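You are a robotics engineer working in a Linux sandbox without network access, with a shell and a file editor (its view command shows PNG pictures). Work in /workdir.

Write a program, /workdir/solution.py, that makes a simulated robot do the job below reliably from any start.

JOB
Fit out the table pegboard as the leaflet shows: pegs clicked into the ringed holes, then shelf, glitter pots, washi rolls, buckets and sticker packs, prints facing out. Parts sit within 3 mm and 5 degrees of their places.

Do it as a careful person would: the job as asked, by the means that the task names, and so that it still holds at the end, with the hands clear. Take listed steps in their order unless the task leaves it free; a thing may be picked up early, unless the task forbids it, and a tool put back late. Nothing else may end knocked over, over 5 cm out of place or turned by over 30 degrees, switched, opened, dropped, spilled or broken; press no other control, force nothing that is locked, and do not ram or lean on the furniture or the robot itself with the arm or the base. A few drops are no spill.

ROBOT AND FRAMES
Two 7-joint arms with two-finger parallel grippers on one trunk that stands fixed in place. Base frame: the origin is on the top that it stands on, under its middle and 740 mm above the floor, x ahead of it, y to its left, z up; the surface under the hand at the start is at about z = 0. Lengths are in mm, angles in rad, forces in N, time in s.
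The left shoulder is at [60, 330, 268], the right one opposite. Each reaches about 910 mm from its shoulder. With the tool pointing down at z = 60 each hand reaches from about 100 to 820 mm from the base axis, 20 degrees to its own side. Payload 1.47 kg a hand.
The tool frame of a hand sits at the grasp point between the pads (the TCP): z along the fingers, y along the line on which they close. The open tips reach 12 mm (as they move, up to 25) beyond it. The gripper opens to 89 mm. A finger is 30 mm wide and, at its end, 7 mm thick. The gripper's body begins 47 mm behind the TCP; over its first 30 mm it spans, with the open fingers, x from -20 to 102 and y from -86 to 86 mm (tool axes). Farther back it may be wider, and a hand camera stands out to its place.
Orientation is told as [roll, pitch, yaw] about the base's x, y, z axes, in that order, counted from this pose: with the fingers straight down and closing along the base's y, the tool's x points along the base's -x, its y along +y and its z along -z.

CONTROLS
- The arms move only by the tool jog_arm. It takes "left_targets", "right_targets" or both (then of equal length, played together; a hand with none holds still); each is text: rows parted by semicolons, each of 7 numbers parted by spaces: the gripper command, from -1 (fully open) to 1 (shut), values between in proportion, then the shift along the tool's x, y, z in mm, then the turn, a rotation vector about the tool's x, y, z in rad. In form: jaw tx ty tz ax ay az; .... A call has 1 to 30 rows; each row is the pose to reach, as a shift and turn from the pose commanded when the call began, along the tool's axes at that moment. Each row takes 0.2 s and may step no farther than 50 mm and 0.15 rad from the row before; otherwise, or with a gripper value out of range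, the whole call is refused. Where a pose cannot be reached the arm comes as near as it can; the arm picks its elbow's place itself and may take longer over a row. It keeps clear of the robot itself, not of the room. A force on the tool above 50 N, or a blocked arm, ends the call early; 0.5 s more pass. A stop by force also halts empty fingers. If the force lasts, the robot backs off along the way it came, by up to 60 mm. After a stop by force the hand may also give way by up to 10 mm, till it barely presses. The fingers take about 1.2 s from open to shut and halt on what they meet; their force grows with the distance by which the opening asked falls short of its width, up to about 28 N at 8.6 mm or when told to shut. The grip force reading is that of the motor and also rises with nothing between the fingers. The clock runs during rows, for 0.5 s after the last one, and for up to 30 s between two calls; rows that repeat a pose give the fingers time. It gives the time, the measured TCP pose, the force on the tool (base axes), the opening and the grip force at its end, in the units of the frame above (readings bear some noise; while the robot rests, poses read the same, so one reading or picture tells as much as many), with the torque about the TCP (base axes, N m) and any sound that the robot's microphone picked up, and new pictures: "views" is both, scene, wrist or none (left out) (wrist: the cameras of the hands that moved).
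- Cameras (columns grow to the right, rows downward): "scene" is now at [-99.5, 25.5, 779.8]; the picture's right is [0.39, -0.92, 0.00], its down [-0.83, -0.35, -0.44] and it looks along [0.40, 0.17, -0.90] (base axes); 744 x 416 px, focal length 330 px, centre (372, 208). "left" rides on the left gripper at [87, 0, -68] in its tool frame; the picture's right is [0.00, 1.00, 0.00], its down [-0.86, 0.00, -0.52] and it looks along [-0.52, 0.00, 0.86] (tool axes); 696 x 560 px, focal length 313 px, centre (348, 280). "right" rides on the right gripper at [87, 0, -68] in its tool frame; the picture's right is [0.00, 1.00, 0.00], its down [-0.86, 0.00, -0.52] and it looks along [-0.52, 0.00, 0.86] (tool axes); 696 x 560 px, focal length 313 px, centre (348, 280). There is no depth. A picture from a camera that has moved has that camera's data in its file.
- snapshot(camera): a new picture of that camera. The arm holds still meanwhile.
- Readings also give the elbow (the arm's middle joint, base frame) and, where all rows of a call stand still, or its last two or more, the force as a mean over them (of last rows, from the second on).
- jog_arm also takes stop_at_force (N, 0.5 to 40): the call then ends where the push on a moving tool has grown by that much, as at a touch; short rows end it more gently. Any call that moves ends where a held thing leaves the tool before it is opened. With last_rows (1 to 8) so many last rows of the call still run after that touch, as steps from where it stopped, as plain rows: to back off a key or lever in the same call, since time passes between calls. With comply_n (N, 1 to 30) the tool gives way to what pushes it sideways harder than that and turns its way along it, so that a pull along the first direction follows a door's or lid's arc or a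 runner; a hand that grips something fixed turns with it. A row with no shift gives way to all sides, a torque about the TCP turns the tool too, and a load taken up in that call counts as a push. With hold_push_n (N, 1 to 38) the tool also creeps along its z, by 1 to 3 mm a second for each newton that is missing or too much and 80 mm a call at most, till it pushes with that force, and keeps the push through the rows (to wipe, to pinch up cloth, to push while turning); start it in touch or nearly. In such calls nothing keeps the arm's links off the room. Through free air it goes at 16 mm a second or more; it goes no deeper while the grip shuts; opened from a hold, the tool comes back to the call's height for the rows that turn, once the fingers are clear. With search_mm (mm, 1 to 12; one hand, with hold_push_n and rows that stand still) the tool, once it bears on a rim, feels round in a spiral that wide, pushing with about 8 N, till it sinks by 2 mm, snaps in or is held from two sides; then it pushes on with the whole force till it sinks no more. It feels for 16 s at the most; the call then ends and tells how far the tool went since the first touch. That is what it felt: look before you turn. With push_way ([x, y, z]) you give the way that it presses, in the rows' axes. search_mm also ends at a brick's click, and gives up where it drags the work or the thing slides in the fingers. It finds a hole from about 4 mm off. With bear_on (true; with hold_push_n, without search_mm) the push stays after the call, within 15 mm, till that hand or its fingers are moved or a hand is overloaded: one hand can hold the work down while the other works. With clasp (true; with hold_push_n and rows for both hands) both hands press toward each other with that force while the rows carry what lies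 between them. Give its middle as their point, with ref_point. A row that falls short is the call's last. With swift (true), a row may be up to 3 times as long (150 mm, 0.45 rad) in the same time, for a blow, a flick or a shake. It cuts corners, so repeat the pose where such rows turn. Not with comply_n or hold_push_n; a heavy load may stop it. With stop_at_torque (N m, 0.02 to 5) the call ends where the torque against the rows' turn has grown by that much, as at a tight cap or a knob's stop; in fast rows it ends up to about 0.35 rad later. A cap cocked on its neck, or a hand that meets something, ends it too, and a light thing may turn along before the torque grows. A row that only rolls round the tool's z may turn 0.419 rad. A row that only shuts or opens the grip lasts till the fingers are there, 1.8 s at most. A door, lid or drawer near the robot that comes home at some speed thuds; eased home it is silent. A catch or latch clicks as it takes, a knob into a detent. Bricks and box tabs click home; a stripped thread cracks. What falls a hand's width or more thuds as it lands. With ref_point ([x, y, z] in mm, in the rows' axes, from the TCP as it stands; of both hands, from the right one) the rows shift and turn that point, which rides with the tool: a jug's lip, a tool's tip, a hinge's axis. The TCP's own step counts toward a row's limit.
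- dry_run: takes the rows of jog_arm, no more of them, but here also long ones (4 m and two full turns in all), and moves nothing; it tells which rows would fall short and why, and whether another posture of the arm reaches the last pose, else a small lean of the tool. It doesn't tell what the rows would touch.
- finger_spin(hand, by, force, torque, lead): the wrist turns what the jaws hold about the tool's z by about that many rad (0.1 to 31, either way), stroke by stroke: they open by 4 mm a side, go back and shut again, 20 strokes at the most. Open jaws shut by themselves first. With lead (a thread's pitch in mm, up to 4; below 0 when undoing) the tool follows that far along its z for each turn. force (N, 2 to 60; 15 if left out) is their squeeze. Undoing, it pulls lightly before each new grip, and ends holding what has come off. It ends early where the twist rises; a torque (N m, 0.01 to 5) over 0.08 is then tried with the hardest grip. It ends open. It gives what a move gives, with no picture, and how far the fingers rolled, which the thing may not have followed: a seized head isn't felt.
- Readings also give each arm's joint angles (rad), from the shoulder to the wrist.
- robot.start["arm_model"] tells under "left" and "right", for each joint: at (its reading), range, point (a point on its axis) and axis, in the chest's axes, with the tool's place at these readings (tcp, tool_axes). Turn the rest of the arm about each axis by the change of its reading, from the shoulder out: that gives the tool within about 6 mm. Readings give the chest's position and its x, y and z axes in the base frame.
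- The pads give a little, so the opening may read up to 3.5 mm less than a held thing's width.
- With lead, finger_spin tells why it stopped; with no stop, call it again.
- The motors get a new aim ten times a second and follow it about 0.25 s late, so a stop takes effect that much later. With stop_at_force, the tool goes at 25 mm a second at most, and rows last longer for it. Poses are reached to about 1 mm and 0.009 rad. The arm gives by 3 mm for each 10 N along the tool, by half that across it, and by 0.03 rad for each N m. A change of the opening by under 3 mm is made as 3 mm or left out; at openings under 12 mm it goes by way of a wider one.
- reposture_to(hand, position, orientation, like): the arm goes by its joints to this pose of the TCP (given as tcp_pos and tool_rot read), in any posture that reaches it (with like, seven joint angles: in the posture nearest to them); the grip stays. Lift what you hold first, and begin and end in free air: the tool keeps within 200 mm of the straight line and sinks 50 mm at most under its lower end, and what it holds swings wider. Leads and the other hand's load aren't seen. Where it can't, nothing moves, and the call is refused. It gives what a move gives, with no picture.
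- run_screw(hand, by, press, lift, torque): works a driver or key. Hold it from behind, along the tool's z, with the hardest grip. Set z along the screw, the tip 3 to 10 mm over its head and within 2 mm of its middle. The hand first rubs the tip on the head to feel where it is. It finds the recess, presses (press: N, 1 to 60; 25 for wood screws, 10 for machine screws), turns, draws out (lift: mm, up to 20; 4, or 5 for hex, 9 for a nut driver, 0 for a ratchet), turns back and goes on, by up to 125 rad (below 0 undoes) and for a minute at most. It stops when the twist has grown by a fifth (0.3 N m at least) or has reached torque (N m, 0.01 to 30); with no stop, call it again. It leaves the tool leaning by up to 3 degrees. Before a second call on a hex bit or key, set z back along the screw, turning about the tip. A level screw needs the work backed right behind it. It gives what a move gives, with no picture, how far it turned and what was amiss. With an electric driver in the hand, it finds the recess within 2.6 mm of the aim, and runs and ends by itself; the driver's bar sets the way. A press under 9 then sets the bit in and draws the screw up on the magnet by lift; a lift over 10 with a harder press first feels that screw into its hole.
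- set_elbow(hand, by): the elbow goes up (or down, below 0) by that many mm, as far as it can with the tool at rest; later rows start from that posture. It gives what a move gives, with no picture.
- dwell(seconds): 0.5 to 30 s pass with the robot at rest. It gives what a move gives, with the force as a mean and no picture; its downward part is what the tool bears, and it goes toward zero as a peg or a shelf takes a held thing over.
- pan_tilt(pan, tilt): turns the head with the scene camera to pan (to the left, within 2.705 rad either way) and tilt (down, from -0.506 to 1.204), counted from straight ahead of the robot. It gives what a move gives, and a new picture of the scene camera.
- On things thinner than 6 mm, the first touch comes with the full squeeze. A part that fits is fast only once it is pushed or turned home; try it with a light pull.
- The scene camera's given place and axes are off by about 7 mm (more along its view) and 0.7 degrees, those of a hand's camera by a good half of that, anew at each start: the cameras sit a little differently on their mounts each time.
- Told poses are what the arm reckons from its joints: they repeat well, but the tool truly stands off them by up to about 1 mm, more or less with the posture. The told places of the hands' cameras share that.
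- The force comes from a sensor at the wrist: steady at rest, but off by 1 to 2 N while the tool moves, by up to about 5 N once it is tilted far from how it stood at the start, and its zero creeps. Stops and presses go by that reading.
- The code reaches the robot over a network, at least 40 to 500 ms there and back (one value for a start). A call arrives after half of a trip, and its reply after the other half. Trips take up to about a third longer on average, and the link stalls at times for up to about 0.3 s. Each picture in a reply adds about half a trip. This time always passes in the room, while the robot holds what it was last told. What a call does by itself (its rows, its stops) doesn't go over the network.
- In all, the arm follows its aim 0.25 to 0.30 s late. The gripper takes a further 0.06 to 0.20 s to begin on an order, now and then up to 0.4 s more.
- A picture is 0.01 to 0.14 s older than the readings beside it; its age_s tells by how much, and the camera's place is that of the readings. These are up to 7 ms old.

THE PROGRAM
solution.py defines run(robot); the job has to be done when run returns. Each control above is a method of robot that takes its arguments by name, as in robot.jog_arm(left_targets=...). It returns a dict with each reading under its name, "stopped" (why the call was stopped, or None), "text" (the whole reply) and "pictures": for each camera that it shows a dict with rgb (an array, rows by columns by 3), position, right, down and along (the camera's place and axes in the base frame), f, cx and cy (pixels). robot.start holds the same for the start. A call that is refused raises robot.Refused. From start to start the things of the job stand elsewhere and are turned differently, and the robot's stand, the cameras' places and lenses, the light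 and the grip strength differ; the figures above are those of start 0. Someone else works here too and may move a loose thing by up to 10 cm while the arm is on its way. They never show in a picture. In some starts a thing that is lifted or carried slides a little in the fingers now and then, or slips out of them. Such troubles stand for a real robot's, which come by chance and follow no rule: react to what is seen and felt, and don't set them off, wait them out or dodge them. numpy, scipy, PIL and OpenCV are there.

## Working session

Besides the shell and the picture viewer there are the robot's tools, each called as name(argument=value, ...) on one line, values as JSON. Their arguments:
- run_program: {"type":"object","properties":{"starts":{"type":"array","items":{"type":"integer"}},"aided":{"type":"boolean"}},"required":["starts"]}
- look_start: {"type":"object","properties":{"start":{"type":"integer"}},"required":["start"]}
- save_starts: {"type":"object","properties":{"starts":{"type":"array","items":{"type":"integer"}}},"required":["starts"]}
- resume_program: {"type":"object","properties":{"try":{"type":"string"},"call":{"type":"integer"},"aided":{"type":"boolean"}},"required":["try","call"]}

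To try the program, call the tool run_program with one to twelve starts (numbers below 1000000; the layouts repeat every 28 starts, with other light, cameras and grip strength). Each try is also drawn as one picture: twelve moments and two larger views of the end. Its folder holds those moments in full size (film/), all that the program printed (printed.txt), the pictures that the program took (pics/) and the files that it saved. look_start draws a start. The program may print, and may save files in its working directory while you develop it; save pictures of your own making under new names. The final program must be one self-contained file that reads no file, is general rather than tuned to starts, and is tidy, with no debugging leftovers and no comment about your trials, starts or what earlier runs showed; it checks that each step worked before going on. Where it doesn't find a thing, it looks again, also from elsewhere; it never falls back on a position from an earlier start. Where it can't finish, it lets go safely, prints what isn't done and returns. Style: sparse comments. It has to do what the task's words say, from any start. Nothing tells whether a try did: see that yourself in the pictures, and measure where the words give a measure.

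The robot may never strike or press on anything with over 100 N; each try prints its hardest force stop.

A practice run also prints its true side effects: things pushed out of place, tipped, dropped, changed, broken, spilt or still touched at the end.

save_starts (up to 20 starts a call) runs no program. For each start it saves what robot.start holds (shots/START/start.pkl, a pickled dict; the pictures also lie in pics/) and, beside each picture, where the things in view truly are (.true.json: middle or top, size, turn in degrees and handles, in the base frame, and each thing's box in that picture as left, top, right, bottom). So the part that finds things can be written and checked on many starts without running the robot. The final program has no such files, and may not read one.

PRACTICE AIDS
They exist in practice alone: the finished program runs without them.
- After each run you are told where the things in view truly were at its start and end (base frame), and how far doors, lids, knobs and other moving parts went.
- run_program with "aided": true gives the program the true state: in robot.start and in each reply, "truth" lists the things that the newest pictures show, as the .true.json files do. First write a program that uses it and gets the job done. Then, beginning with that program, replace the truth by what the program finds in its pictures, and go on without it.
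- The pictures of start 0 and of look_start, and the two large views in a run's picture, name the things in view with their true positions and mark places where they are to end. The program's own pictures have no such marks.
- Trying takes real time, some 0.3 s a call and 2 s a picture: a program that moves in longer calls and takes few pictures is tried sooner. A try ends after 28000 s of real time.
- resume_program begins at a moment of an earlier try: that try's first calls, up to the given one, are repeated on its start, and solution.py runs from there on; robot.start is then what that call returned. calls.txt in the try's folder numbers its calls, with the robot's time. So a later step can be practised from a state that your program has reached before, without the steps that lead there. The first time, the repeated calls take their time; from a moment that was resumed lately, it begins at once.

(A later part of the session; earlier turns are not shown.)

```bash
cd /workdir && cat parts/50_sight.py parts/60_eyes.py
```

```text
# ---------------------------------------------------------------- seeing

# hue and its tolerance in degrees, saturation range, brightness range (white is 1)
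COLOURS = {
    "white": (0, 360, 0.0, 0.25, 0.55, 9), "dark": (0, 360, 0.0, 1.1, 0.0, 0.5), "yellow": (48, 14, 0.5, 1.1, 0.4, 9),
    "teal": (165, 30, 0.3, 1.1, 0.12, 9), "grey": (0, 360, 0.0, 0.45, 0.0, 0.6), "bare": (45, 45, 0.0, 0.7, 0.55, 9),
    "wood": (32, 10, 0.25, 0.7, 0.45, 9), "core": (0, 360, 0.0, 0.35, 0.6, 9), "gold": (38, 12, 0.72, 1.1, 0.3, 9),
    "pink": (338, 16, 0.25, 1.1, 0.3, 9), "blue": (218, 20, 0.5, 1.1, 0.2, 9), "black": (0, 360, 0.0, 1.1, 0.0, 0.2),
    "red": (2, 14, 0.45, 1.1, 0.15, 9), "vivid": (0, 360, 0.5, 1.1, 0.2, 9),
}
CELL = 4


def within(value, low, high, soft):
    return np.clip(np.minimum(value - low, high - value) / soft + 1, 0, 1)


def sample(image, uv):
    flat = (uv.reshape(-1, 2) - 0.5).astype(np.float32)
    flat = np.vstack([flat, np.zeros((-len(flat) % 1024 + 1024, 2), np.float32)]).reshape(-1, 1024, 2)
    values = cv2.remap(image, flat, None, cv2.INTER_LINEAR, borderMode=cv2.BORDER_REPLICATE)
    return values.reshape((-1,) + image.shape[2:])[:uv.size // 2].reshape(uv.shape[:-1] + image.shape[2:])


class View:
    """One picture with the pose of its camera, and what of it the robot hides."""

    def __init__(self, picture, camera, mount, white, body):
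        self.camera = camera
        self.told = frame(picture["position"], picture["along"], np.array(picture["right"], float))
        self.pose = self.told @ mount
        self.f, self.centre = picture["f"], np.array([picture["cx"], picture["cy"]], float)
        self.rgb = np.asarray(picture["rgb"])[..., :3]
        self.size = np.array(self.rgb.shape[1::-1])
        smooth = cv2.GaussianBlur(self.rgb.astype(np.float32), (0, 0), 0.7)
        self.slopes = [cv2.Sobel(smooth, cv2.CV_32F, i, 1 - i, ksize=3, scale=0.125) for i in (1, 0)]
        self.level = cv2.GaussianBlur(smooth.max(2), (0, 0), 2.0) + 30
        gx, gy = (g / self.level[..., None] for g in self.slopes)
        xx, xy, yy = (cv2.GaussianBlur((a * b).sum(2), (0, 0), 0.8) for a, b in ((gx, gx), (gx, gy), (gy, gy)))
        self.grain = np.dstack([xx - yy, 2 * xy]) / (xx + yy + 0.03 ** 2)[..., None]
        self.balance(white)
        self.body_depth = self.depth_of(placed(inv(self.pose), body))
        if camera in HANDS:
            self.body_depth[int(0.89 * len(self.body_depth)):] = 0

    def balance(self, white=None):
        smooth = cv2.GaussianBlur(self.rgb.astype(np.float32), (0, 0), 0.8)
        if white is None:
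            least = smooth.min(2)
            white = np.median(smooth[(least > np.percentile(least, 75)) & (least <= np.percentile(least, 92))], 0)
        self.hsv = cv2.cvtColor(smooth / np.float32(white), cv2.COLOR_RGB2HSV)
        self.tints = {}

    def depth_of(self, balls):
        u, v = np.meshgrid(*(np.arange(CELL / 2, n + CELL, CELL) for n in self.size))
        rays = unit(np.dstack([(u - self.centre[0]) / self.f, (v - self.centre[1]) / self.f, np.ones_like(u)])).astype(np.float32)
        balls = balls[(balls[:, 2] > -balls[:, 3] / 2) & (norm(balls[:, :3], axis=1) > balls[:, 3] + 22)].astype(np.float32)
        along = rays @ balls[:, :3].T
        hit = ((balls[:, :3] ** 2).sum(1) - along ** 2 < (balls[:, 3] + 1.5) ** 2) & (along > 0)
        return np.where(hit, along - 25, 1e4).min(2, initial=1e4)

    def tint(self, name):
        if name not in self.tints:
            hue, spread, pale, deep, dim, bright = COLOURS[name]
            h, s, v = np.moveaxis(self.hsv, 2, 0)
            self.tints[name] = (within(wrap(h - hue, 360), -spread, spread, 8) * within(s, pale, deep, 0.1)
                                * within(v, dim, bright, 0.1)).astype(np.float32)
        return self.tints[name]

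    def pixels(self, points):
        return self.centre + self.f * points[..., :2] / np.maximum(points[..., 2:], 1)

    def shows(self, points, uv):
        """Whether points (camera frame) are in the picture and not behind the robot."""
        cell = (np.clip(uv, 0, self.size - 1) / CELL).astype(int)
        inside = (uv > 4).all(-1) & (uv < self.size - 4).all(-1) & (points[..., 2] > 20)
        return inside & (norm(points, axis=-1) < self.body_depth[cell[..., 1], cell[..., 0]])

    def sees(self, points):
        points = apply(inv(self.pose), points)
        return self.shows(points, self.pixels(points))

    def covered(self, points, solids):
        """Whether solids lie between points (base frame) and the camera."""
        if not solids or not len(points):
            return np.zeros(len(points), bool)
        to_eye = self.pose[:3, 3] - points
        along = np.minimum(np.r_[np.arange(6, 120, 5), np.arange(120, 330, 14)], norm(to_eye, axis=1)[:, None] - 25)
        rays = points[:, None] + unit(to_eye)[:, None] * along[..., None]
        return clearance(np.dstack([rays, 0 * along]), solids) < 0

    def trace(self, shape, T):
        """The outline of a shape at poses T (camera frame): its points, pixels, normals and what is in sight."""
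        local, tangents, facing = shape.outline(-np.einsum("nji,nj->ni", T[:, :3, :3], T[:, :3, 3]))
        points = apply(T, local)
        uv = self.pixels(points)
        way = unit(self.pixels(points + tangents @ np.swapaxes(T[:, :3, :3], 1, 2)) - uv)
        return local, points, uv, way[..., ::-1] * (1, -1), facing & self.shows(points, uv)

    def outline_match(self, shape, poses, solids=()):
        _, points, uv, normal, seen = self.trace(shape, inv(self.pose) @ poses)
        if solids:
            seen &= ~self.covered(apply(self.pose, points[0]), solids)
        grain = sample(self.grain, uv)
        match = grain[..., 0] * (normal[..., 0] ** 2 - normal[..., 1] ** 2) + 2 * grain[..., 1] * normal.prod(-1)
        return np.array([(np.maximum(match, 0) ** 2 * seen).mean(1), seen.mean(1)])

    def colour_match(self, shape, colour, poses, solids=()):
        """For each of the shape's colours, how much of it is right and how much is in sight."""
        T, sums = inv(self.pose) @ poses, []
        for label, rows in shape.patches.items():
            name, points = label.split()[0], apply(T, rows[:, :3])
            uv = self.pixels(points)
            seen = self.shows(points, uv) & (np.einsum("nij,pj,npi->np", T[:, :3, :3], rows[:, 3:], unit(points), optimize=True) < -0.25)
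            if solids:
                seen &= ~self.covered(apply(self.pose, points[0]), solids)
            match = sample(self.tint(colour if name in ("own", "other") else name), uv)
            sums.append([((1 - match if name == "other" else match) * seen).mean(1), seen.mean(1)])
        return np.array(sums)

    def edge_offsets(self, uv, normal, reach):
        """How far along each normal the likeliest edge lies (pixels), and how clear it is."""
        steps = np.linspace(-1, 1, 21)
        way = normal[..., ::-1] * (1, -1)
        at = uv[:, None, None] + (normal * reach[:, None])[:, None, None] * steps[:, None, None] + way[:, None, None] * [[-1.3], [0], [1.3]]
        slope = sum(sample(g, at).mean(2) * normal[:, i, None, None] for i, g in enumerate(self.slopes))
        slope = norm(slope, axis=2)
        strength = slope / sample(self.level, uv)[:, None]
        strength = strength / (strength + 0.03)
        peaks = (slope[:, 1:-1] >= slope[:, :-2]) & (slope[:, 1:-1] > slope[:, 2:])
        merit = peaks * strength[:, 1:-1] ** 2 * np.exp(-steps[1:-1] ** 2)
        n, k = np.arange(len(uv)), merit.argmax(1) + 1
        before, top, after = slope[n, k - 1], slope[n, k], slope[n, k + 1]
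        fraction = np.clip(0.5 * (before - after) / (before - 2 * top + after - 1e-9), -0.5, 0.5)
        return (steps[k] + fraction * 0.1) * reach, strength[n, k] ** 2 * peaks.any(1)


def nudge(x):
    return shift(x[:3]) @ turn(x[3:])


def adjust(sights, sigma, reaches, solids=(), guesses=()):
    """Values x, spread by sigma about zero, that lay outlines on edges.

    A sight is (view, shape, x -> pose in the camera); guesses are poses at which to seek the first edges.
    """
    sigma = np.array(sigma, float)
    x, hidden = np.zeros(len(sigma)), {}
    for reach in reaches:
        rows = []
        for n, (view, shape, place) in enumerate(sights):
            T = place(x * sigma)
            local, points, uv, normal, seen = (v[0] for v in view.trace(shape, (guesses[n] if guesses else T)[None]))
            if n not in hidden:
                hidden[n] = view.covered(apply(view.pose, points), solids)
            local, points, uv, normal = (v[seen & ~hidden[n]] for v in (local, points, uv, normal))
            if len(uv) < 4:
                continue
            span = np.maximum(reach * view.f / points[:, 2], 2.0)
            offset, clear = view.edge_offsets(uv, normal, span)
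            here = view.pixels(apply(T, local))
            slopes = [((view.pixels(apply(place((x + d) * sigma), local)) - here) * normal).sum(1) * 100 for d in np.eye(len(x)) / 100]
            rows.append(np.column_stack([offset + ((uv - here) * normal).sum(1), clear * min(1, 120 / len(uv)), span, *slopes]))
        if not rows:
            break
        rows = np.vstack(rows)
        offset, clear, span, J = *rows[:, :3].T, rows[:, 3:]
        step = 0 * x
        for scale in (100, 1, 0.5) if guesses else (0.6, 0.4, 0.3, 0.25):
            weight = clear / (1 + ((offset - J @ step) / (scale * span)) ** 2) ** 2
            step = np.linalg.solve(J.T * weight @ J + np.eye(len(x)), J.T * weight @ offset - x)
        x, guesses = x + step, ()
    return x * sigma


def fit(shape, pose, views, sigma, axes=np.eye(4), reaches=(5, 3, 1.5, 0.8, 0.8), solids=()):
    """The pose near the given one that suits the views best; sigma is its spread along and about the given axes."""
    pivot = shift(pose[:3, 3] - axes[:3, 3]) @ axes

    def changed(x):
        return pivot @ nudge(x) @ inv(pivot) @ pose

    sights = [(view, shape, lambda x, view=view: inv(view.pose) @ changed(x)) for view in views]
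    return changed(adjust(sights, sigma, reaches, solids))


def likeness(shape, colour, poses, views, outline=True, solids=()):
    """How well a thing at each pose explains the views, by its colours and its outline: 0 to 1."""
    scores = []
    for some in np.array_split(poses, len(poses) // 4000 + 1):
        right, seen = np.swapaxes(sum(view.colour_match(shape, colour, some, solids) for view in views), 0, 1)
        score = ((right + 0.01) / (seen + 0.03)).prod(0) ** (1 / len(right))
        if outline:
            right, seen = sum(view.outline_match(shape, some, solids) for view in views)
            score = np.sqrt(score * right / (seen + 0.04))
        scores.append(score)
    return np.concatenate(scores)


def jitter(poses, sigma, copies, random, axes=np.eye(4)):
    poses = np.repeat(poses, copies, 0)
    noise = random.normal(0, 1, (len(poses), 6)) * sigma
    noise[::copies] = 0
    poses[:, :3, 3] += noise[:, :3] @ axes[:3, :3].T
    poses[:, :3, :3] = Rotation.from_rotvec(noise[:, 3:] @ axes[:3, :3].T).as_matrix() @ poses[:, :3, :3]
    return poses


def locate(shape, colour, seeds, views, sigma, axes=np.eye(4), solids=(), count=3):
    """The likeliest poses near any of the seeds, as (likeness, pose), best first."""
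    random, sigma = np.random.default_rng(0), np.array(sigma, float)
    poses = seeds[np.argsort(-likeness(shape, colour, seeds, views, False))[:900]]
    for keep, scale in ((150, 0.6), (60, 0.3), (200, 0)):
        poses = poses[np.argsort(-likeness(shape, colour, poses, views))[:keep]]
        if scale:
            poses = jitter(poses, sigma * scale, 6, random, axes)
    found = []
    while len(poses) and len(found) < count:
        pose = fit(shape, poses[0], views, sigma, axes, (3, 2, 1.2, 0.8, 0.8), solids)
        found.append((likeness(shape, colour, pose[None], views, True, solids)[0], pose))
        apart = norm(apply(poses, shape.edges[::7, :3]).mean(1) - apply(poses[0], shape.edges[::7, :3]).mean(0), axis=1)
        poses = poses[apart > 8]
    return sorted(found, key=lambda f: -f[0])


def spread_over(xs, ys, zs, yaws, rest=np.eye(4)):
    grid = np.array(list(itertools.product(xs, ys, zs)), float).reshape(-1, 3)
    poses = np.tile(np.array([turn(Z * yaw) @ rest for yaw in yaws]), (len(grid), 1, 1))
    poses[:, :3, 3] += np.repeat(grid, len(yaws), 0)
    return poses



# ---------------------------------------------------------------- looking

SIGHT_TILT = turn(-X * 12 * DEG)
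BOARD_SPREAD = np.array([8, 8, 4, 0.002, 0.002, 0.05])


def towards(azimuth, elevation):
    return heading(azimuth * DEG) * np.cos(elevation * DEG) + Z * np.sin(elevation * DEG)


class Eyes:
    """Takes pictures, and knows the board and how the hands' cameras truly sit."""

    def __init__(self, rig):
        self.rig = rig
        self.mount = dict.fromkeys(("scene", *HANDS), np.eye(4))
        self.white = dict.fromkeys(("scene", *HANDS))
        self.told = {}
        for hand in HANDS:
            picture = rig.now["pictures"][hand]
            self.told[hand] = inv(rig.tool(hand)) @ frame(picture["position"], picture["along"], np.array(picture["right"], float))
        self.board, self.sightings = None, []

    def view(self, camera, picture=None):
        if picture is None:
            self.rig.come_to_rest()
            picture = self.rig.call("snapshot", camera=camera)["pictures"][camera]
        body = np.vstack([self.rig.body(hand, balls=hand_balls(self.rig.opening(hand))) for hand in HANDS])
        return View(picture, camera, self.mount[camera], self.white[camera], body)

    def aim(self, hand, target, eyes, costs=0.0, rolls=range(0, 360, 45)):
        """The easiest move that shows the target to the hand's camera from one of the given places."""
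        paths, prices = [], []
        for eye, cost in zip(eyes, np.zeros(len(eyes)) + costs):
            upright = frame(eye, target - eye, np.cross(target - eye, Z + 0.01 * X))
            for roll in rolls:
                paths.append([upright @ turn(Z * roll * DEG) @ SIGHT_TILT @ inv(self.told[hand])])
                prices.append(cost)
        return self.rig.choose(hand, paths, self.rig.tool_balls(hand), 25, costs=np.array(prices))

    def look(self, move):
        if move is None:
            raise Trouble("no place to look from")
        self.rig.travel(move.hand, move.first, move.path[0])
        return self.view(move.hand)

    def look_down(self, target, distance=340.0, elevations=(88, 75, 62), hands=None):
        """A picture of a spot on the table, by the hand that is nearer to it."""
        options = list(itertools.product(range(0, 360, 45), elevations))
        eyes = [target + towards(a, e) * distance for a, e in options]
        for hand in hands or sorted(HANDS, key=lambda h: norm(SHOULDER[h] - target) - 120 * self.rig.parked(OTHER[h])):
            try:
                self.rig.park(OTHER[hand])
                return self.look(self.aim(hand, target, eyes, [abs(elevations[0] - e) / 20 for _, e in options]))
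            except Trouble:
                continue
        return None

    def put_board(self, pose):
        self.board = pose
        self.rig.solids["board"] = BOARD.at(pose)
        self.rig.solids["surroundings"] = [(pose @ T, half, False) for T, half, _ in (BACK_WALL, LEAFLET, CLOTHES)]

    def find_board(self):
        seeds = spread_over(np.arange(440, 700, 8), np.arange(-400, 600, 8), [LOWEST_ROW], np.array([-8, 0, 8]) * DEG)
        picture = self.rig.now["pictures"]["scene"]
        for pan in (0.0, 0.4, -0.4, None):
            likely, pose = locate(BOARD_AFAR, "yellow", seeds, [self.view("scene", picture)], BOARD_SPREAD, count=1)[0]
            if likely > 0.4:
                pose[2, 3] = LOWEST_ROW
                return self.put_board(pose)
            if pan is None:
                raise Trouble("the pegboard was not found")
            picture = self.rig.call("pan_tilt", pan=pan, tilt=1.0)["pictures"]["scene"]

    def sight(self, view, guess=None, hiders=()):
        """Where a hand's view shows the board. Each good sighting betters the board's pose and the cameras' mounts."""
        guess = self.board if guess is None else guess
        holes = apply(guess, HOLES)
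        seen = view.sees(holes) & (unit(holes - view.pose[:3, 3]) @ guess[:3, 0] > 0.25) & ~view.covered(holes, hiders)
        if seen.sum() < 5:
            return None
        pose = fit(BOARD, guess, [view], (3, 3, 3, 0.01, 0.01, 0.01), guess, (3, 2, 1.2, 0.8, 0.8), hiders)
        if likeness(BOARD, None, pose[None], [view], True, hiders)[0] < 0.45:
            return None
        in_camera = inv(view.pose) @ pose
        focus = np.average(HOLES[seen], 0, norm(holes[seen] - view.pose[:3, 3], axis=1) ** -4)
        self.sightings.append((view.camera, view.told, in_camera, focus))
        self.calibrate()
        view.pose = view.told @ self.mount[view.camera]
        return view.pose @ in_camera

    def calibrate(self):
        start = shift((*self.board[:2, 3], LOWEST_ROW))
        sigma = np.r_[200, 200, 0.3, 0.0005, 0.0005, 0.1, np.tile([2.5, 2.5, 3.5, 0.005, 0.005, 0.005], 2)]

        def unpack(x):
            board, left, right = map(nudge, (x * sigma).reshape(3, 6))
            return start @ board, {"left": left, "right": right}

        def misses(x):
            board, mount = unpack(x)
            errors = np.array([inv(board) @ told @ mount[hand] @ in_camera for hand, told, in_camera, _ in self.sightings])
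            shifts = [apply(error, focus) - focus for error, (*_, focus) in zip(errors, self.sightings)]
            return np.r_[np.ravel(shifts) / 0.6, rotvec_of(errors).ravel() / 0.002, x]

        board, mount = unpack(least_squares(misses, np.zeros(18), loss="soft_l1", f_scale=2, x_scale="jac", ftol=1e-4).x)
        self.put_board(board)
        self.mount.update(mount)

    def study_board(self, hand):
        """Looks at the board from unlike poses, and takes white from its stripes."""
        target = apply(self.board, hole(3, 1.4))
        target[1] += np.clip(SHOULDER[hand][1] - target[1], -90, 90)
        shades = []
        for azimuth, elevation, rolls in ((215, 25, (-70, -90)), (180, 40, (0, 180)), (145, 25, (70, 90)), (180, 25, (0, 45, -45)), (180, 55, (0, 180))):
            options = list(itertools.product((0, 15, -15, 30, -30, 50, -50), (0, 15, 30), (260, 330, 420)))
            eyes = [target + towards(azimuth + a, elevation + e) * d for a, e, d in options]
            costs = [abs(a) / 15 + e / 20 + (d - 260) / 100 for a, e, d in options]
            try:
                view = self.look(self.aim(hand, target, eyes, costs, rolls))
            except Trouble:
                continue
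            seeds = self.board @ spread_over(np.arange(-28, 29, 4), np.arange(-168, 169, 4), (-5, 0, 5), [0])
            pose = self.sight(view, locate(BOARD, None, seeds, [view], (4, 4, 4, 0.01, 0.01, 0.02), count=1)[0][1])
            if pose is not None:
                spots = apply(pose, BOARD.patches["white"][:, :3])
                shades.append(sample(view.rgb, view.pixels(apply(inv(view.pose), spots[view.sees(spots)]))))
            if len(shades) == 3:
                break
        if not shades:
            raise Trouble(f"the {hand} camera does not see the pegboard")
        self.white[hand] = np.median(np.vstack(shades), 0)
```

```bash
cd /workdir && cat parts/70_stock.py parts/80_plan.py
```

```text
# ---------------------------------------------------------------- what lies where

class Thing:
    """Something on the table. A part has a place: its pose on the board, or on the shelf for a pot."""

    def __init__(self, name, kind, colour=None, place=None):
        self.name, self.kind, self.colour, self.place = name, kind, colour, place
        self.pose = None
        self.done = False


def leaflet():
    """The parts in the order in which they go on."""
    def on(column, row, out, up, pose):
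        return shift(hole(column, row) + (-out, 0, up)) @ pose

    across = turn(-Z * np.pi / 2)
    parts = [Thing(f"peg {n + 1}", PEG, "wood", on(*ring, PEG_OUT - 42.5, 0, OUT_OF_BOARD)) for n, ring in enumerate(RINGED)]
    parts.append(Thing("shelf", SHELF, "wood", on(1, 2, 32, 9.5, across)))
    parts += [Thing(f"{colour} pot", POT, colour, shift((x, 0, 24.5))) for colour, x in (("gold", -60), ("pink", 0), ("blue", 60))]
    parts += [Thing(f"{colour} roll", ROLL, colour, on(n, 0, 32.5, -8.8, OUT_OF_BOARD)) for n, colour in enumerate(("black", "pink", "teal"))]
    parts += [Thing(f"{colour} bucket", BUCKET, colour, on(n, 1, 44.3, -39, across)) for colour, n in (("teal", 4), ("red", 6))]
    parts += [Thing(f"{name} pack", PACK, colour, on(n, 3, 29.7, -35.5, across)) for name, colour, n in (("star", "black", 4), ("dot", "white", 6))]
    return parts


PEG_OUT = 66.6
RESTING = np.array([4, 4, 0.3, 0.006, 0.006, 0.1])
LEANING = np.array([4, 4, 2.5, 0.04, 0.04, 0.1])


class Stock:
    """Finds the things on the table and keeps the model of the room up to date."""

    def __init__(self, rig, eyes):
        self.rig, self.eyes = rig, eyes
        self.trays = [Thing(f"tray {n}", TRAY) for n in (1, 2)]
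        self.block, self.rack = Thing("peg block", BLOCK), Thing("rack", RACK)
        self.parts = leaflet()
        self.shelf = self.of(SHELF)[0]

    def of(self, kind):
        return [part for part in self.parts if part.kind is kind]

    def goal(self, part):
        return (self.shelf.pose if part.kind is POT else self.eyes.board) @ part.place

    def note(self, thing, pose):
        thing.pose = pose
        self.rig.solids[thing.name] = [] if pose is None else thing.kind.at(pose)
        self.rig.solids["floors"] = [TABLE] + [box(t.pose, (*TRAY_INSIDE * 2, TRAY_FLOOR * 2)) for t in self.trays if t.pose is not None]

    def floor(self, points):
        height = np.zeros(len(points))
        for tray in self.trays:
            if tray.pose is not None:
                height[(abs(apply(inv(tray.pose), points)[:, :2]) < TRAY_INSIDE).all(1)] = TRAY_FLOOR
        return height

    def hiders(self, *things):
        return self.rig.room(("floors", "surroundings", "unknown", "board", *(thing.name for thing in (*things, *self.trays))))

    def spots(self, spacing, around=None, radius=None):
        """A grid over the top in front of the board, off the robot and the fixed things."""
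        points = np.array(list(itertools.product(np.arange(-620, 0, spacing), np.arange(-560, 560, spacing), [-LOWEST_ROW])))
        points = apply(self.eyes.board, points)
        keep = points[:, 0] > -40
        if around is not None:
            keep &= norm(points[:, :2] - around[:2], axis=1) < radius
        fixed = TRUNK[:1] + list(COLUMN.values()) + self.rig.solids["surroundings"]
        return points[keep & (clearance(columns(points + 20 * Z, 0)[:, None], fixed) > 0)]

    def seeds(self, thing, around=None, radius=None):
        """The poses in which a thing may rest."""
        kind = thing.kind
        if kind is PACK:
            leans = [turn(Z * yaw) @ turn(-X * 7 * DEG) @ shift(47.5 * Z) for yaw in (0, np.pi)]
            return np.array([self.rack.pose @ shift((x, y, 0)) @ T for x in range(-80, 81, 4) for y in (-3, 0, 3) for T in leans])
        points = self.spots(kind.spacing, around, radius)
        if kind is not TRAY:
            points = points[clearance(columns(points + 14 * Z, 0)[:, None], self.hiders(thing)) > 0]
        points[:, 2] = 0 if kind is TRAY else self.floor(points)
        poses = np.tile(np.array(kind.rests), (len(points), 1, 1))
        poses[:, :3, 3] += np.repeat(points, len(kind.rests), 0)
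        return poses

    def find(self, thing, views, seeds):
        """Looks for a thing near the seeds; notes it and says so where it is found."""
        kind, hiders = thing.kind, self.hiders(thing)
        spread = LEANING if kind in (SHELF, PACK) else RESTING
        found = locate(kind, thing.colour, seeds, views, spread, solids=hiders) if len(seeds) and views else []
        if not found:
            return False
        likely, pose = found[0]
        if kind is BUCKET:
            turned = pose @ spins(72)[:36]
            pose = fit(kind, turned[likeness(kind, thing.colour, turned, views).argmax()], views, spread, reaches=(2, 1.2, 0.8, 0.8), solids=hiders)
            likely = likeness(kind, thing.colour, pose[None], views, True, hiders)[0]
        thing.likely = likely
        if likely > kind.sure:
            self.note(thing, pose)
        return likely > kind.sure

    def take_stock(self, views):
        """Seeks all that has not been found yet; returns what is still missing."""
        for tray in self.trays:
            if tray.pose is None:
                seeds = self.seeds(tray)
                for known in (t.pose for t in self.trays if t.pose is not None):
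                    seeds = seeds[norm(seeds[:, :2, 3] - known[:2, 3], axis=1) > 220]
                self.find(tray, views, seeds)
        things = [self.block, self.shelf, *self.of(ROLL), *self.of(BUCKET), *self.of(POT), self.rack, *self.of(PACK)]
        for thing in things:
            if thing.pose is None and not (thing.kind is PACK and self.rack.pose is None):
                if self.find(thing, views, self.seeds(thing)) and thing is self.block:
                    for peg, socket in zip(self.of(PEG), SOCKETS):
                        self.note(peg, thing.pose @ shift(socket + 42.5 * Z))
        return [thing for thing in self.trays + things if thing.pose is None]

    def survey(self):
        rig, eyes = self.rig, self.eyes
        eyes.find_board()
        rig.solids["unknown"] = [box(shift((400, 0, 0)), (900, 3000, 230))]
        views = []
        for hand in ("right", "left"):
            rig.park(OTHER[hand])
            eyes.study_board(hand)
            for out in (190, 400):
                target = apply(eyes.board, (-out, 260 * SIDE[hand], 15 - LOWEST_ROW))
                views += filter(None, [eyes.look_down(target, hands=[hand])])
        for view in views:
            view.pose = view.told @ eyes.mount[view.camera]
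        unseen = self.spots(50)
        for _ in range(8):
            missing = self.take_stock(views)
            if not missing:
                break
            shown = sum(view.sees(unseen) / np.maximum(norm(unseen - view.pose[:3, 3], axis=1) / 400, 1) ** 4 for view in views)
            need = np.exp(-2 * shown - (norm(apply(inv(eyes.board), unseen)[:, :2] + (300, 0), axis=1) / 520) ** 4)
            target = unseen[(np.exp(-(norm(unseen[:, None] - unseen, axis=2) / 110) ** 2) @ need).argmax()]
            view = eyes.look_down(target, elevations=(70, 55, 88))
            views += filter(None, [view])
            unseen = unseen if view else unseen[norm(unseen - target, axis=1) > 120]
        del rig.solids["unknown"]

    def confirm(self, part, view):
        """Fits a loose part afresh in a close view; False where it is not there."""
        hiders = self.hiders(part)
        spread = LEANING if part.kind in (SHELF, PACK) else RESTING
        if part.kind is PEG:
            pegs = [peg for peg in self.of(PEG) if peg.pose is not None and not peg.done]
            within = [inv(self.block.pose) @ peg.pose for peg in pegs]
            whole = Shape([BLOCK.edges] + [moved(T, PEG.edges) for T in within], {},
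                          tubes=[np.c_[apply(T, PEG.tubes[:, :3]), PEG.tubes[:, 3:]] for T in within])
            self.note(self.block, fit(whole, self.block.pose, [view], RESTING / 3, reaches=(2.5, 1.5, 0.8, 0.8), solids=self.hiders()))
            for peg, T in zip(pegs, within):
                self.note(peg, self.block.pose @ T)
            pose = part.pose
        else:
            pose = fit(part.kind, part.pose, [view], spread, reaches=(4, 2.5, 1.5, 0.8, 0.8), solids=hiders)
        part.likely = likeness(part.kind, part.colour, pose[None], [view], True, hiders)[0]
        if part.likely > part.kind.sure:
            self.note(part, pose)
        return part.likely > part.kind.sure
# ---------------------------------------------------------------- choosing hands and grasps

Plan = namedtuple("Plan", "cost hand grasp move")
Meeting = namedtuple("Meeting", "cost give take grasp")
APPROACH, WITHDRAW, MARGIN = 75.0, 70.0, 2.0


def back(T, distance):
    return T @ shift(-distance * Z)


class Planner:
    """Finds how a part gets from where it is to its place: in one hand, by passing it on, or by setting it down."""

    def __init__(self, rig, stock):
        self.rig, self.stock = rig, stock
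        self.failed = []

    def parked(self, hand):
        return self.rig.barred(hand, self.rig.joints(hand) if self.rig.parked(hand) else PARK[hand], hand_balls(FULL_OPEN))

    def costs(self, hand, paths):
        """Paths like those that failed come last."""
        costs = np.zeros(len(paths))
        for failed_hand, T in self.failed:
            alike = (norm(paths[:, :, :3, 3] - T[:3, 3], axis=2) < 15) & ((paths[:, :, :3, :3] * T[:3, :3]).sum((2, 3)) > 2.85)
            costs += 2.0 * alike.any(1) * (failed_hand == hand)
        return costs

    def pick_paths(self, part, pose, grasp):
        up = pose[:3, 2] if pose[2, 2] > 0.95 else Z
        return np.array([[back(T, APPROACH), T, shift(up * part.kind.lift) @ T] for T in pose @ part.kind.twins @ grasp.pose])

    def place_paths(self, part, grasp):
        board = self.stock.eyes.board[:3, :3]
        tools = self.stock.goal(part) @ part.kind.lean @ part.kind.twins @ grasp.pose
        return np.array([[shift(board @ offset) @ T for offset in part.kind.entry] + [T, back(T, WITHDRAW)] for T in tools])

    def guess(self, hand, part, grasp, paths):
        return grasp.cost + self.rig.rate(hand, paths, hand_balls(grasp.gape), MARGIN, [part.name], costs=self.costs(hand, paths))[1].min()

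    def move(self, hand, part, grasp, paths, near=None):
        return self.rig.choose(hand, paths, hand_balls(grasp.gape), MARGIN, [part.name], near, self.costs(hand, paths), self.parked(OTHER[hand]))

    def placing(self, hand, part, grasp, near=None):
        return self.move(hand, part, grasp, self.place_paths(part, grasp), near)

    def placers(self, part):
        """(guessed cost, hand, grasp) for each way in which the part can be held while it goes on."""
        ways = [(self.guess(hand, part, g, self.place_paths(part, g)), hand, g) for hand in HANDS for g in part.kind.grasps]
        return sorted((way for way in ways if np.isfinite(way[0])), key=lambda way: way[0])

    def pickers(self, part, pose, among=None):
        among = among or [(0, hand, g) for hand in HANDS for g in part.kind.grasps]
        ways = [(cost + self.guess(hand, part, g, self.pick_paths(part, pose, g)), hand, g) for cost, hand, g in among]
        return sorted((way for way in ways if np.isfinite(way[0])), key=lambda way: way[0])

    def direct(self, part, pose, placers):
        best = None
        for guess, hand, grasp in self.pickers(part, pose, placers)[:10] if placers else ():
            if best and guess > best.cost - 0.3:
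                break
            pick = self.move(hand, part, grasp, self.pick_paths(part, pose, grasp))
            place = pick and self.placing(hand, part, grasp, pick.last)
            if place and (best is None or pick.cost + place.cost + 2 * grasp.cost < best.cost):
                best = Plan(pick.cost + place.cost + 2 * grasp.cost, hand, grasp, pick)
        return best

    def meeting(self, hand, part, grasp, placers):
        """Where and how the other hand can take the part over."""
        taker, pairs = OTHER[hand], []
        held = [placed(back(grasp.pose, d), hand_balls(w)) for d, w in ((0, grasp.width), (0, grasp.gape), (25, grasp.gape), (60, grasp.gape))]
        for cost, _, wanted in (way for way in placers if way[1] == taker):
            for twin in part.kind.twins:
                T = twin @ wanted.pose
                taking = [placed(back(T, d), hand_balls(w)) for d, w in ((0, wanted.width), (0, wanted.gape), (30, wanted.gape), (60, wanted.gape))]
                room = min(ball_gap(np.vstack(held), taking[0]), ball_gap(held[0], np.vstack(taking)))
                if room > 4:
                    pairs.append((cost + max(14 - room, 0) / 5, wanted._replace(pose=T)))
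        spots = [shift((x, y, z)) for x, y, z in itertools.product((300, 370), (0, -90, 90), (240,))]
        poses = np.array([spot @ spin for spot in spots for spin in spins(12)])
        gives = np.array([[T, back(T, WITHDRAW)] for T in poses @ grasp.pose])
        holding = np.vstack([hand_balls(grasp.gape), placed(inv(grasp.pose), part.kind.load)])
        give_guess = self.rig.rate(hand, gives, holding, 25, [part.name], costs=self.costs(hand, gives))[1]
        for cost, wanted in sorted(pairs, key=lambda pair: pair[0])[:4]:
            takes = np.array([[back(T, APPROACH), T] for T in poses @ wanted.pose])
            guess = give_guess + self.rig.rate(taker, takes, hand_balls(wanted.gape), 25, [part.name], costs=self.costs(taker, takes))[1]
            for n in np.argsort(guess)[:min(4, np.isfinite(guess).sum())]:
                give = self.rig.choose(hand, gives[n:n + 1], holding, 25, [part.name], other=self.parked(taker))
                take = give and self.rig.choose(taker, takes[n:n + 1], hand_balls(wanted.gape), 25, [part.name],
                                                other=self.rig.barred(hand, give.first, NO_LOAD))
                if take and self.placing(taker, part, wanted, take.last):
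                    return Meeting(cost + give.cost + take.cost, give, take, wanted)
        return None

    def passed(self, part, pose, placers):
        takers = {hand for _, hand, _ in placers}
        for _, hand, grasp in [way for way in self.pickers(part, pose) if OTHER[way[1]] in takers][:8]:
            pick = self.move(hand, part, grasp, self.pick_paths(part, pose, grasp))
            meeting = pick and self.meeting(hand, part, grasp, placers)
            if meeting:
                return Plan(pick.cost + meeting.cost, hand, grasp, pick)
        return None

    def onward(self, part, pose, placers):
        return self.direct(part, pose, placers) or part.kind is SHELF and self.passed(part, pose, placers) or None

    def staging(self, hand, part, grasp, placers):
        """A move that sets the part down on a free spot from which it can go on, and its pose there."""
        stock, kind = self.stock, part.kind
        if not kind.stands or not placers:
            return None
        spots = stock.spots(30)
        spots = spots[(spots[:, 0] > 150) & (spots[:, 0] < stock.eyes.board[0, 3] - 130)]
        spots[:, 2] = stock.floor(spots)
        poses = np.array([shift(spot) @ rest for spot in spots for rest in kind.stands])
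        room = clearance(placed(poses, kind.load), self.rig.room(("floors", part.name)))
        far = np.max([norm(poses[:, :2, 3] - SHOULDER[h][:2], axis=1) for h in HANDS], 0)
        order = np.argsort(far / 100 + np.maximum(55 - room, 0) / 12 + 1e3 * (room < 14))[:(room >= 14).sum()]
        for _ in range(10):
            if not len(order):
                break
            pose = poses[order[0]]
            put = self.move(hand, part, grasp, self.pick_paths(part, pose, grasp)[:, ::-1])
            if put and self.onward(part, pose, placers):
                return put
            alike = (norm(poses[order, :3, 3] - pose[:3, 3], axis=1) < 70) & (abs(poses[order, :3, 0] @ pose[:3, 0]) > 0.8)
            order = order[~alike]
        return None

    def fetching(self, part):
        """How to pick the part up."""
        placers = self.placers(part)
        plan = self.onward(part, part.pose, placers)
        if plan:
            return plan
        for cost, hand, grasp in self.pickers(part, part.pose)[:8]:
            pick = self.move(hand, part, grasp, self.pick_paths(part, part.pose, grasp))
            if pick and self.staging(hand, part, grasp, placers):
                return Plan(cost + 10, hand, grasp, pick)
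        return None
```

```bash
cd /workdir && cat parts/90_job.py dev/common.py dev/j.py; cat tmp/show.py tmp/rs.py tmp/pl.py
```

```text
# ---------------------------------------------------------------- the job

Hold = namedtuple("Hold", "hand part grasp")
SLIDING = np.array([2.5, 0.3, 2.5, 0.01, 0.08, 0.01])
NEARBY = np.array([1.0, 1.0, 1.0, 0.002, 0.002, 0.002])
TOUCH, SQUEEZE, CLICK = 7.0, 12.0, 18.0


class Job:
    def __init__(self, robot):
        self.rig = Rig(robot)
        self.eyes = Eyes(self.rig)
        self.stock = Stock(self.rig, self.eyes)
        self.planner = Planner(self.rig, self.stock)
        self.hold = None

    def keep(self, hand, part, grasp):
        self.hold = Hold(hand, part, grasp)
        self.rig.load[hand] = placed(inv(grasp.pose), part.kind.load)
        self.stock.note(part, None)

    def held_pose(self):
        return self.rig.tool(self.hold.hand) @ inv(self.hold.grasp.pose)

    def grips(self, hand, grasp):
        return grasp.width - 4.5 < self.rig.opening(hand) < grasp.width + 3 and self.rig.opening(hand) > 0.8

    def shut(self, hand, grasp):
        self.rig.jog(hand, opening=grasp.width - SQUEEZE, rest=3)
        return self.grips(hand, grasp)

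    def let_go(self):
        hand, part, grasp = self.hold
        self.stock.note(part, self.held_pose())
        self.rig.jog(hand, opening=grasp.gape, rest=3)
        self.hold, self.rig.load[hand] = None, NO_LOAD

    def feel(self, hand, path, force=TOUCH):
        """Goes along a path till a touch; the last bit is a move of its own, which makes it exact."""
        *way, before, end = [self.rig.tool(hand), *path]
        nearly = blend(end, before, min(4 / gap(before, end)[0], 0.5))
        return any(self.rig.jog(hand, leg, step=12, rest=1, stop_at_force=force) for leg in ([*way, before, nearly][1:], [end]))

    def pick(self, part, plan):
        rig, hand, grasp = self.rig, plan.hand, plan.grasp
        rig.park(OTHER[hand])
        rig.jog(hand, opening=grasp.gape)
        rig.travel(hand, plan.move.first, plan.move.path[0])
        if not self.stock.confirm(part, self.eyes.view(hand)):
            raise Trouble("it is not where it was")
        before, at, lifted = self.planner.pick_paths(part, part.pose, grasp)[plan.move.index]
        if self.feel(hand, [back(at, 50), at]) or not self.shut(hand, grasp):
            rig.jog(hand, opening=grasp.gape, rest=2)
            rig.jog(hand, [before], step=15)
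            raise Trouble("the fingers missed it")
        self.keep(hand, part, grasp)
        rig.jog(hand, [blend(at, lifted, 0.3)], step=4)
        rig.jog(hand, [lifted], step=15)

    def measure(self, views):
        """Finds how the part lies in the fingers."""
        hand, part, grasp = self.hold
        tool = self.rig.tool(hand)
        pose = fit(part.kind, self.held_pose(), views, SLIDING / (8 if part.kind is PEG else 1), tool, (3, 2, 1.2, 0.8, 0.8))
        self.keep(hand, part, grasp._replace(pose=inv(pose) @ tool))

    def sighted(self, view):
        """The shift that takes the board to where this view shows it."""
        board = self.eyes.board
        return fit(BOARD, board, [view], NEARBY, board, (2, 1.2, 0.8), self.stock.hiders()) @ inv(board)

    def place(self, move):
        rig, (hand, part, grasp) = self.rig, self.hold
        rig.park(OTHER[hand])
        rig.travel(hand, move.first, move.path[0])
        view = self.eyes.view(hand)
        self.measure([view])
        *entry, goal, clear = self.sighted(view) @ self.planner.place_paths(part, self.hold.grasp)[move.index]
        if part.kind is PEG:
            self.seat(hand, goal)
        else:
            self.feel(hand, entry + [goal])
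        self.let_go()
        self.stock.note(part, self.stock.goal(part) @ part.kind.twins[move.index])
        rig.jog(hand, [back(rig.tool(hand), WITHDRAW)], step=12)
        self.check(part, self.eyes.view(hand))

    def seat(self, hand, goal):
        rig, inward = self.rig, self.eyes.board[:3, 0]
        self.feel(hand, [shift(-inward * 21) @ goal])
        rig.jog(hand, rest=3, hold_push_n=CLICK, search_mm=4, push_way=(inward @ goal[:3, :3]).tolist())

    def check(self, part, view):
        pose = fit(part.kind, part.pose, [view], (3, 2, 2, 0.05, 0.05, 0.05), self.eyes.board, solids=self.stock.hiders(part))
        self.stock.note(part, pose)
        part.done = True

    def hand_over(self, meeting):
        rig, (giver, part, grasp) = self.rig, self.hold
        taker = OTHER[giver]
        rig.park(taker)
        rig.travel(giver, meeting.give.first, meeting.give.path[0])
        rig.jog(taker, opening=meeting.grasp.gape)
        rig.travel(taker, meeting.take.first, meeting.take.path[0])
        self.measure([self.eyes.view(hand) for hand in HANDS])
        at = self.held_pose() @ meeting.grasp.pose
        if self.feel(taker, [back(at, 45), at]) or not self.shut(taker, meeting.grasp):
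            rig.jog(taker, opening=meeting.grasp.gape, rest=2)
            rig.jog(taker, [back(at, APPROACH)], step=15)
            raise Trouble("the other hand missed it")
        self.let_go()
        self.keep(taker, part, meeting.grasp)
        rig.jog(giver, [back(rig.tool(giver), WITHDRAW)], step=15)
        rig.park(giver)

    def set_down(self, move):
        rig, (hand, part, grasp) = self.rig, self.hold
        rig.travel(hand, move.first, move.path[0])
        self.feel(hand, [shift(-1.5 * Z) @ move.path[1]], 4)
        self.let_go()
        rig.jog(hand, [move.path[2]], step=15)

    def advance(self, part):
        """Takes the part one step nearer to its place."""
        planner = self.planner
        if self.hold is None:
            plan = planner.fetching(part)
            if not plan:
                raise Trouble("no way to pick it up")
            return self.pick(part, plan)
        hand, _, grasp = self.hold
        move = planner.placing(hand, part, grasp)
        if move:
            return self.place(move)
        placers = planner.placers(part)
        meeting = part.kind is SHELF and planner.meeting(hand, part, grasp, placers)
        if meeting:
            return self.hand_over(meeting)
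        move = planner.staging(hand, part, grasp, placers)
        if not move:
            raise Trouble("no way to take it on")
        return self.set_down(move)

    def fit_out(self, part):
        for _ in range(6):
            self.advance(part)
            if part.done:
                return


def run(robot):
    job = Job(robot)
    job.stock.survey()
    for part in job.stock.parts:
        job.fit_out(part)

# ================= dev helpers
import time as _time, pickle as _pickle
np.set_printoptions(suppress=True, precision=2, linewidth=170)
def truth(rig, name, near=None):
    ts = [t for t in rig.truths if name in t['name']]
    return ts if near is None else min(ts, key=lambda t: norm(np.array(t['centre']) - near))
LOG=open('log.txt','w')
_call = Rig.call
def _logged(self, control, **a):
    try:
        r = _call(self, control, **a)
    except Trouble as e:
        LOG.write(f'!! {e} {a}\n'); raise
    if 'truth' in r and r['truth']:
        self.truths = r['truth']['things'] if isinstance(r['truth'], dict) else r['truth']
    self.calls = getattr(self, 'calls', 0) + 1
    notes=[l for l in r.get('text','').split('\n') if not l.startswith(('time','left_','right_','chest','head pan','truth','left joints','right joints')) and l.strip()]
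    LOG.write(f"#{self.calls} {control} { {k:(v if 'targets' not in k else v.count(';')+1) for k,v in a.items()} } t={r.get('time')} {notes} "+' '.join(f"{h[0]}:{r[h+'_tcp_pos']} F{r[h+'_contact_force']} w{r[h+'_opening']} q{r[h+'_joint angles']}" for h in HANDS if 'time' in r and (h==a.get('hand') or h+'_targets' in a))+'\n'); LOG.flush()
    h = a.get('hand') or ('left' if 'left_targets' in a else 'right' if 'right_targets' in a else None)
    if h and VERBOSE and 'time' in r:
        extra = {k: v for k, v in r.items() if k not in self.robot.start and k not in ('truth', 'pictures') and 'allow a turn' not in k}
        dq = np.round(abs(self.joints(h) - a['like']).max(), 2) if 'like' in a else ''
        print(f"   #{self.calls} {r['time']:.0f}s {control[:4]} {h[0]} {r[h+'_tcp_pos']} F{r[h+'_contact_force']} w{r[h+'_opening']} g{r[h+'_grasp_force']} {dq} {r['stopped'] or ''} {extra or ''}")
    return r
Rig.call = _logged
VERBOSE = True
SHOTS=[]
_view=Eyes.view
def _kept(self,camera,picture=None):
    v=_view(self,camera,picture); r=self.rig
    v.n=len(SHOTS)
    SHOTS.append(dict(camera=camera,told=v.told,f=v.f,centre=v.centre,jpg=cv2.imencode('.png',v.rgb)[1],now={k:x for k,x in r.now.items() if k not in('pictures','truth','text')},truth=getattr(r,'truths',None),call=getattr(r,'calls',0),tag=TAG[0]))
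    return v
TAG=['']
Eyes.view=_kept
def dump(eyes,**more): _pickle.dump(dict(shots=SHOTS,mount=eyes.mount,white=eyes.white,board=eyes.board,told=eyes.told,**more),open('shots.pkl','wb'))


_expect=Rig.expect
def _exp(self,hand,T):
    try: _expect(self,hand,T)
    except Trouble as e:
        print('   !!',e,np.round(gap(self.tool(hand),T),3),'call',self.calls)
        raise
Rig.expect=_exp
VERBOSE=False
import traceback as _tb, os as _os
def true_of(rig,part,near):
    key={PEG:'peg',POT:part.colour+' glitter',ROLL:part.colour+' dotted',BUCKET:part.colour+' mini',PACK:part.name.split()[0]+' sticker',SHELF:'shelf'}[part.kind]
    ts=[t for t in getattr(rig,'truths',[]) if key in t['name']]
    return min(ts,key=lambda t:norm(np.array(t['centre'])-near[:3,3])) if ts else None
def vs(rig,part,pose):
    t=true_of(rig,part,pose)
    return 'no truth' if not t else '-' if part.kind is PEG and norm(pose[:3,3]-t['centre'])>25 else f"est-true {(pose[:3,3]-t['centre']).round(1)} yaw {t['yaw']} tilt {t['tilt']}"
def say(*a):
    LOG.write('>>> '+' '.join(map(str,a))+'\n')
def state(job):
    s=job.stock
    return dict(calls=job.rig.calls,mount=dict(job.eyes.mount),white=dict(job.eyes.white),sightings=list(job.eyes.sightings),board=job.eyes.board,told=job.eyes.told,asked=dict(job.rig.asked),
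        things=[(t.pose,t.done) for t in s.trays+[s.block,s.rack]+s.parts])
STATES={}
def restore(job,st):
    s=job.stock; e=job.eyes; e.mount=st['mount']; e.white=st['white']; e.told=st['told']; e.sightings=st.get('sightings',[]); e.put_board(st['board']); job.rig.asked=st['asked']
    for t,(p,d) in zip(s.trays+[s.block,s.rack]+s.parts,st['things']): s.note(t,p); t.done=d
def make_job(robot):
    if 'RESUME' not in globals(): return Job(robot)
    def init(self,rig): self.rig=rig
    Eyes.__init__=init
    job=Job(robot); job.rig.calls=RESUME['calls']; job.rig.call('dwell',seconds=0.5); restore(job,RESUME); return job
def wrap_method(cls,name,after=None,before=None):
    f=getattr(cls,name)
    def g(self,*a,**k):
        b=before(self,*a,**k) if before else None
        r=f(self,*a,**k)
        if after: after(self,b,r,*a,**k)
        return r
    setattr(cls,name,g)
def six(T): return np.r_[T[:3,3],rotvec_of(T)/DEG].round(1)
def mark(**k): SHOTS[-1].setdefault('marks',[]).append(k)
wrap_method(Stock,'confirm',before=lambda s,p,v:p.pose,after=lambda s,b,r,p,v:(say(f'  confirm {p.name} v{v.n} {r} L{p.likely:.2f} moved',(p.pose[:3,3]-b[:3,3]).round(1),vs(s.rig,p,p.pose)),mark(what='confirm',name=p.name,pose=p.pose)))
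wrap_method(Job,'measure',before=lambda j,v:(j.hold.grasp.pose,j.held_pose()),after=lambda j,b,r,v:(say(f'  measure v{v[0].n} slide',six(inv(j.hold.grasp.pose)@b[0]),'w',j.rig.opening(j.hold.hand),vs(j.rig,j.hold.part,j.held_pose())),mark(what='measure',name=j.hold.part.name,pose=j.held_pose(),prior=b[1])))
wrap_method(Job,'sighted',after=lambda j,b,r,v:say('  sighted',(apply(r,j.stock.goal(j.hold.part)[:3,3])-j.stock.goal(j.hold.part)[:3,3]).round(1)))
wrap_method(Job,'check',before=lambda j,p,v:p.pose,after=lambda j,b,r,p,v:(say(f'  check v{v.n} L{likeness(p.kind,p.colour,p.pose[None],[v],True,j.stock.hiders(p))[0]:.2f} est-goal',(p.pose[:3,3]-j.stock.goal(p)[:3,3]).round(1),vs(j.rig,p,p.pose)),mark(what='check',name=p.name,pose=p.pose,prior=b)))
wrap_method(Job,'feel',after=lambda j,b,r,h,path,*a:r and say('  feel stopped',r,(j.rig.tool(h)[:3,3]-path[-1][:3,3]).round(1),j.rig.force(h)))
wrap_method(Job,'seat',after=lambda j,b,r,h,g:say('  seat',(j.rig.tool(h)[:3,3]-g[:3,3]).round(1),j.rig.force(h),[l[-45:] for l in j.rig.now['text'].split('\n') if 'heard' in l or 'went' in l]))
wrap_method(Job,'pick',before=lambda j,p,pl:say(f"{p.name} t{j.rig.now['time']:.0f} #{j.rig.calls} {pl.hand} cost {pl.cost:.1f}"))
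def run(robot):
    job=make_job(robot)
    try:
        if 'RESUME' not in globals(): job.stock.survey()
        say('survey',job.rig.now['time'],job.eyes.board[:3,3],[t.name for t in job.stock.parts if t.pose is None])
        for part in job.stock.parts:
            STATES[part.name]=state(job)
            if part.done: continue
            if STOP and STOP in part.name: break
            try: job.fit_out(part)
            except Trouble as e:
                say('TROUBLE',part.name,e); print('TROUBLE',part.name,e)
                if job.hold: break
        for h in HANDS: job.rig.park(h)
    except Exception: print(_tb.format_exc()[-900:])
    finally: dump(job.eyes,states=STATES)
STOP=None
from dbg import *
# show.py run cols scale views...
D=load_run(sys.argv[1]); K={t.name:t.kind for t in leaflet()}; ims=[]
for a in sys.argv[4:]:
    i=int(a.rstrip('n')); v=D['view'](i); items=[]
    if not a.endswith('n'):
        for m in D['shots'][i].get('marks',[]):
            if m.get('prior') is not None: items.append((K[m['name']],m['prior'],(0,255,255)))
            if m.get('pose') is not None: items.append((K[m['name']],m['pose']))
    im=draw(v,items,mask=not a.endswith('n')); cv2.putText(im,a,(5,20),0,.7,(255,0,255),2); ims.append(im)
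sheet(ims,int(sys.argv[2]),sc=float(sys.argv[3]))
from dbg import *
import re
def at_state(run,key,call=None):
    """job with the state saved before part key; joints as at call"""
    D=load_run('runs/'+run); st=D['states'][key]; call=call or st['calls']
    now=dict([s for s in D['shots'] if s['call']<=call][-1]['now'])
    for l in open(f'runs/{run}/log.txt'):
        m=re.match(r'#(\d+) ',l)
        if m and int(m[1])<=call:
            for h,w,q in re.findall(r' ([lr]):\[.*?\] F\[.*?\] w([\d.]+) q(\[.*?\])',l):
                h=dict(l='left',r='right')[h]; now[h+'_joint angles']=eval(q); now[h+'_opening']=float(w)
                T=links(h,eval(q))[3]; now[h+'_tcp_pos']=T[:3,3]; now[h+'_tool_rot']=Rotation.from_matrix(T[:3,:3]@LEVEL_TOOL).as_euler('xyz')
    class R: start=now
    Eyes.__init__=lambda s,r:setattr(s,'rig',r)
    job=Job(R); restore(job,st); return job,D
from sv import *
kinds=sys.argv[1].split(',')
for n in map(int,sys.argv[2:]):
    rig,eyes,S=world(n); P=Planner(rig,S); o=f'{n} yc{eyes.board[1,3]:.0f}:'
    for p in S.parts:
        if p.pose is None: continue
        if kinds==['all'] or any(k in p.name for k in kinds):
            t0=time.time(); pl=P.fetching(p)
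            how='-' if not pl else 'S' if pl.cost>10 and not P.onward(p,p.pose,P.placers(p)) else ''
            o+=f' {p.name.replace(" ","")[:7]} '+(f'{how}{pl.hand[0]}{pl.cost:.1f}g{[g is pl.grasp for g in p.kind.grasps].index(True)}' if pl else 'NONE')+f'({time.time()-t0:.0f}s)'
        S.note(p,S.goal(p))
    print(o,flush=True)
```

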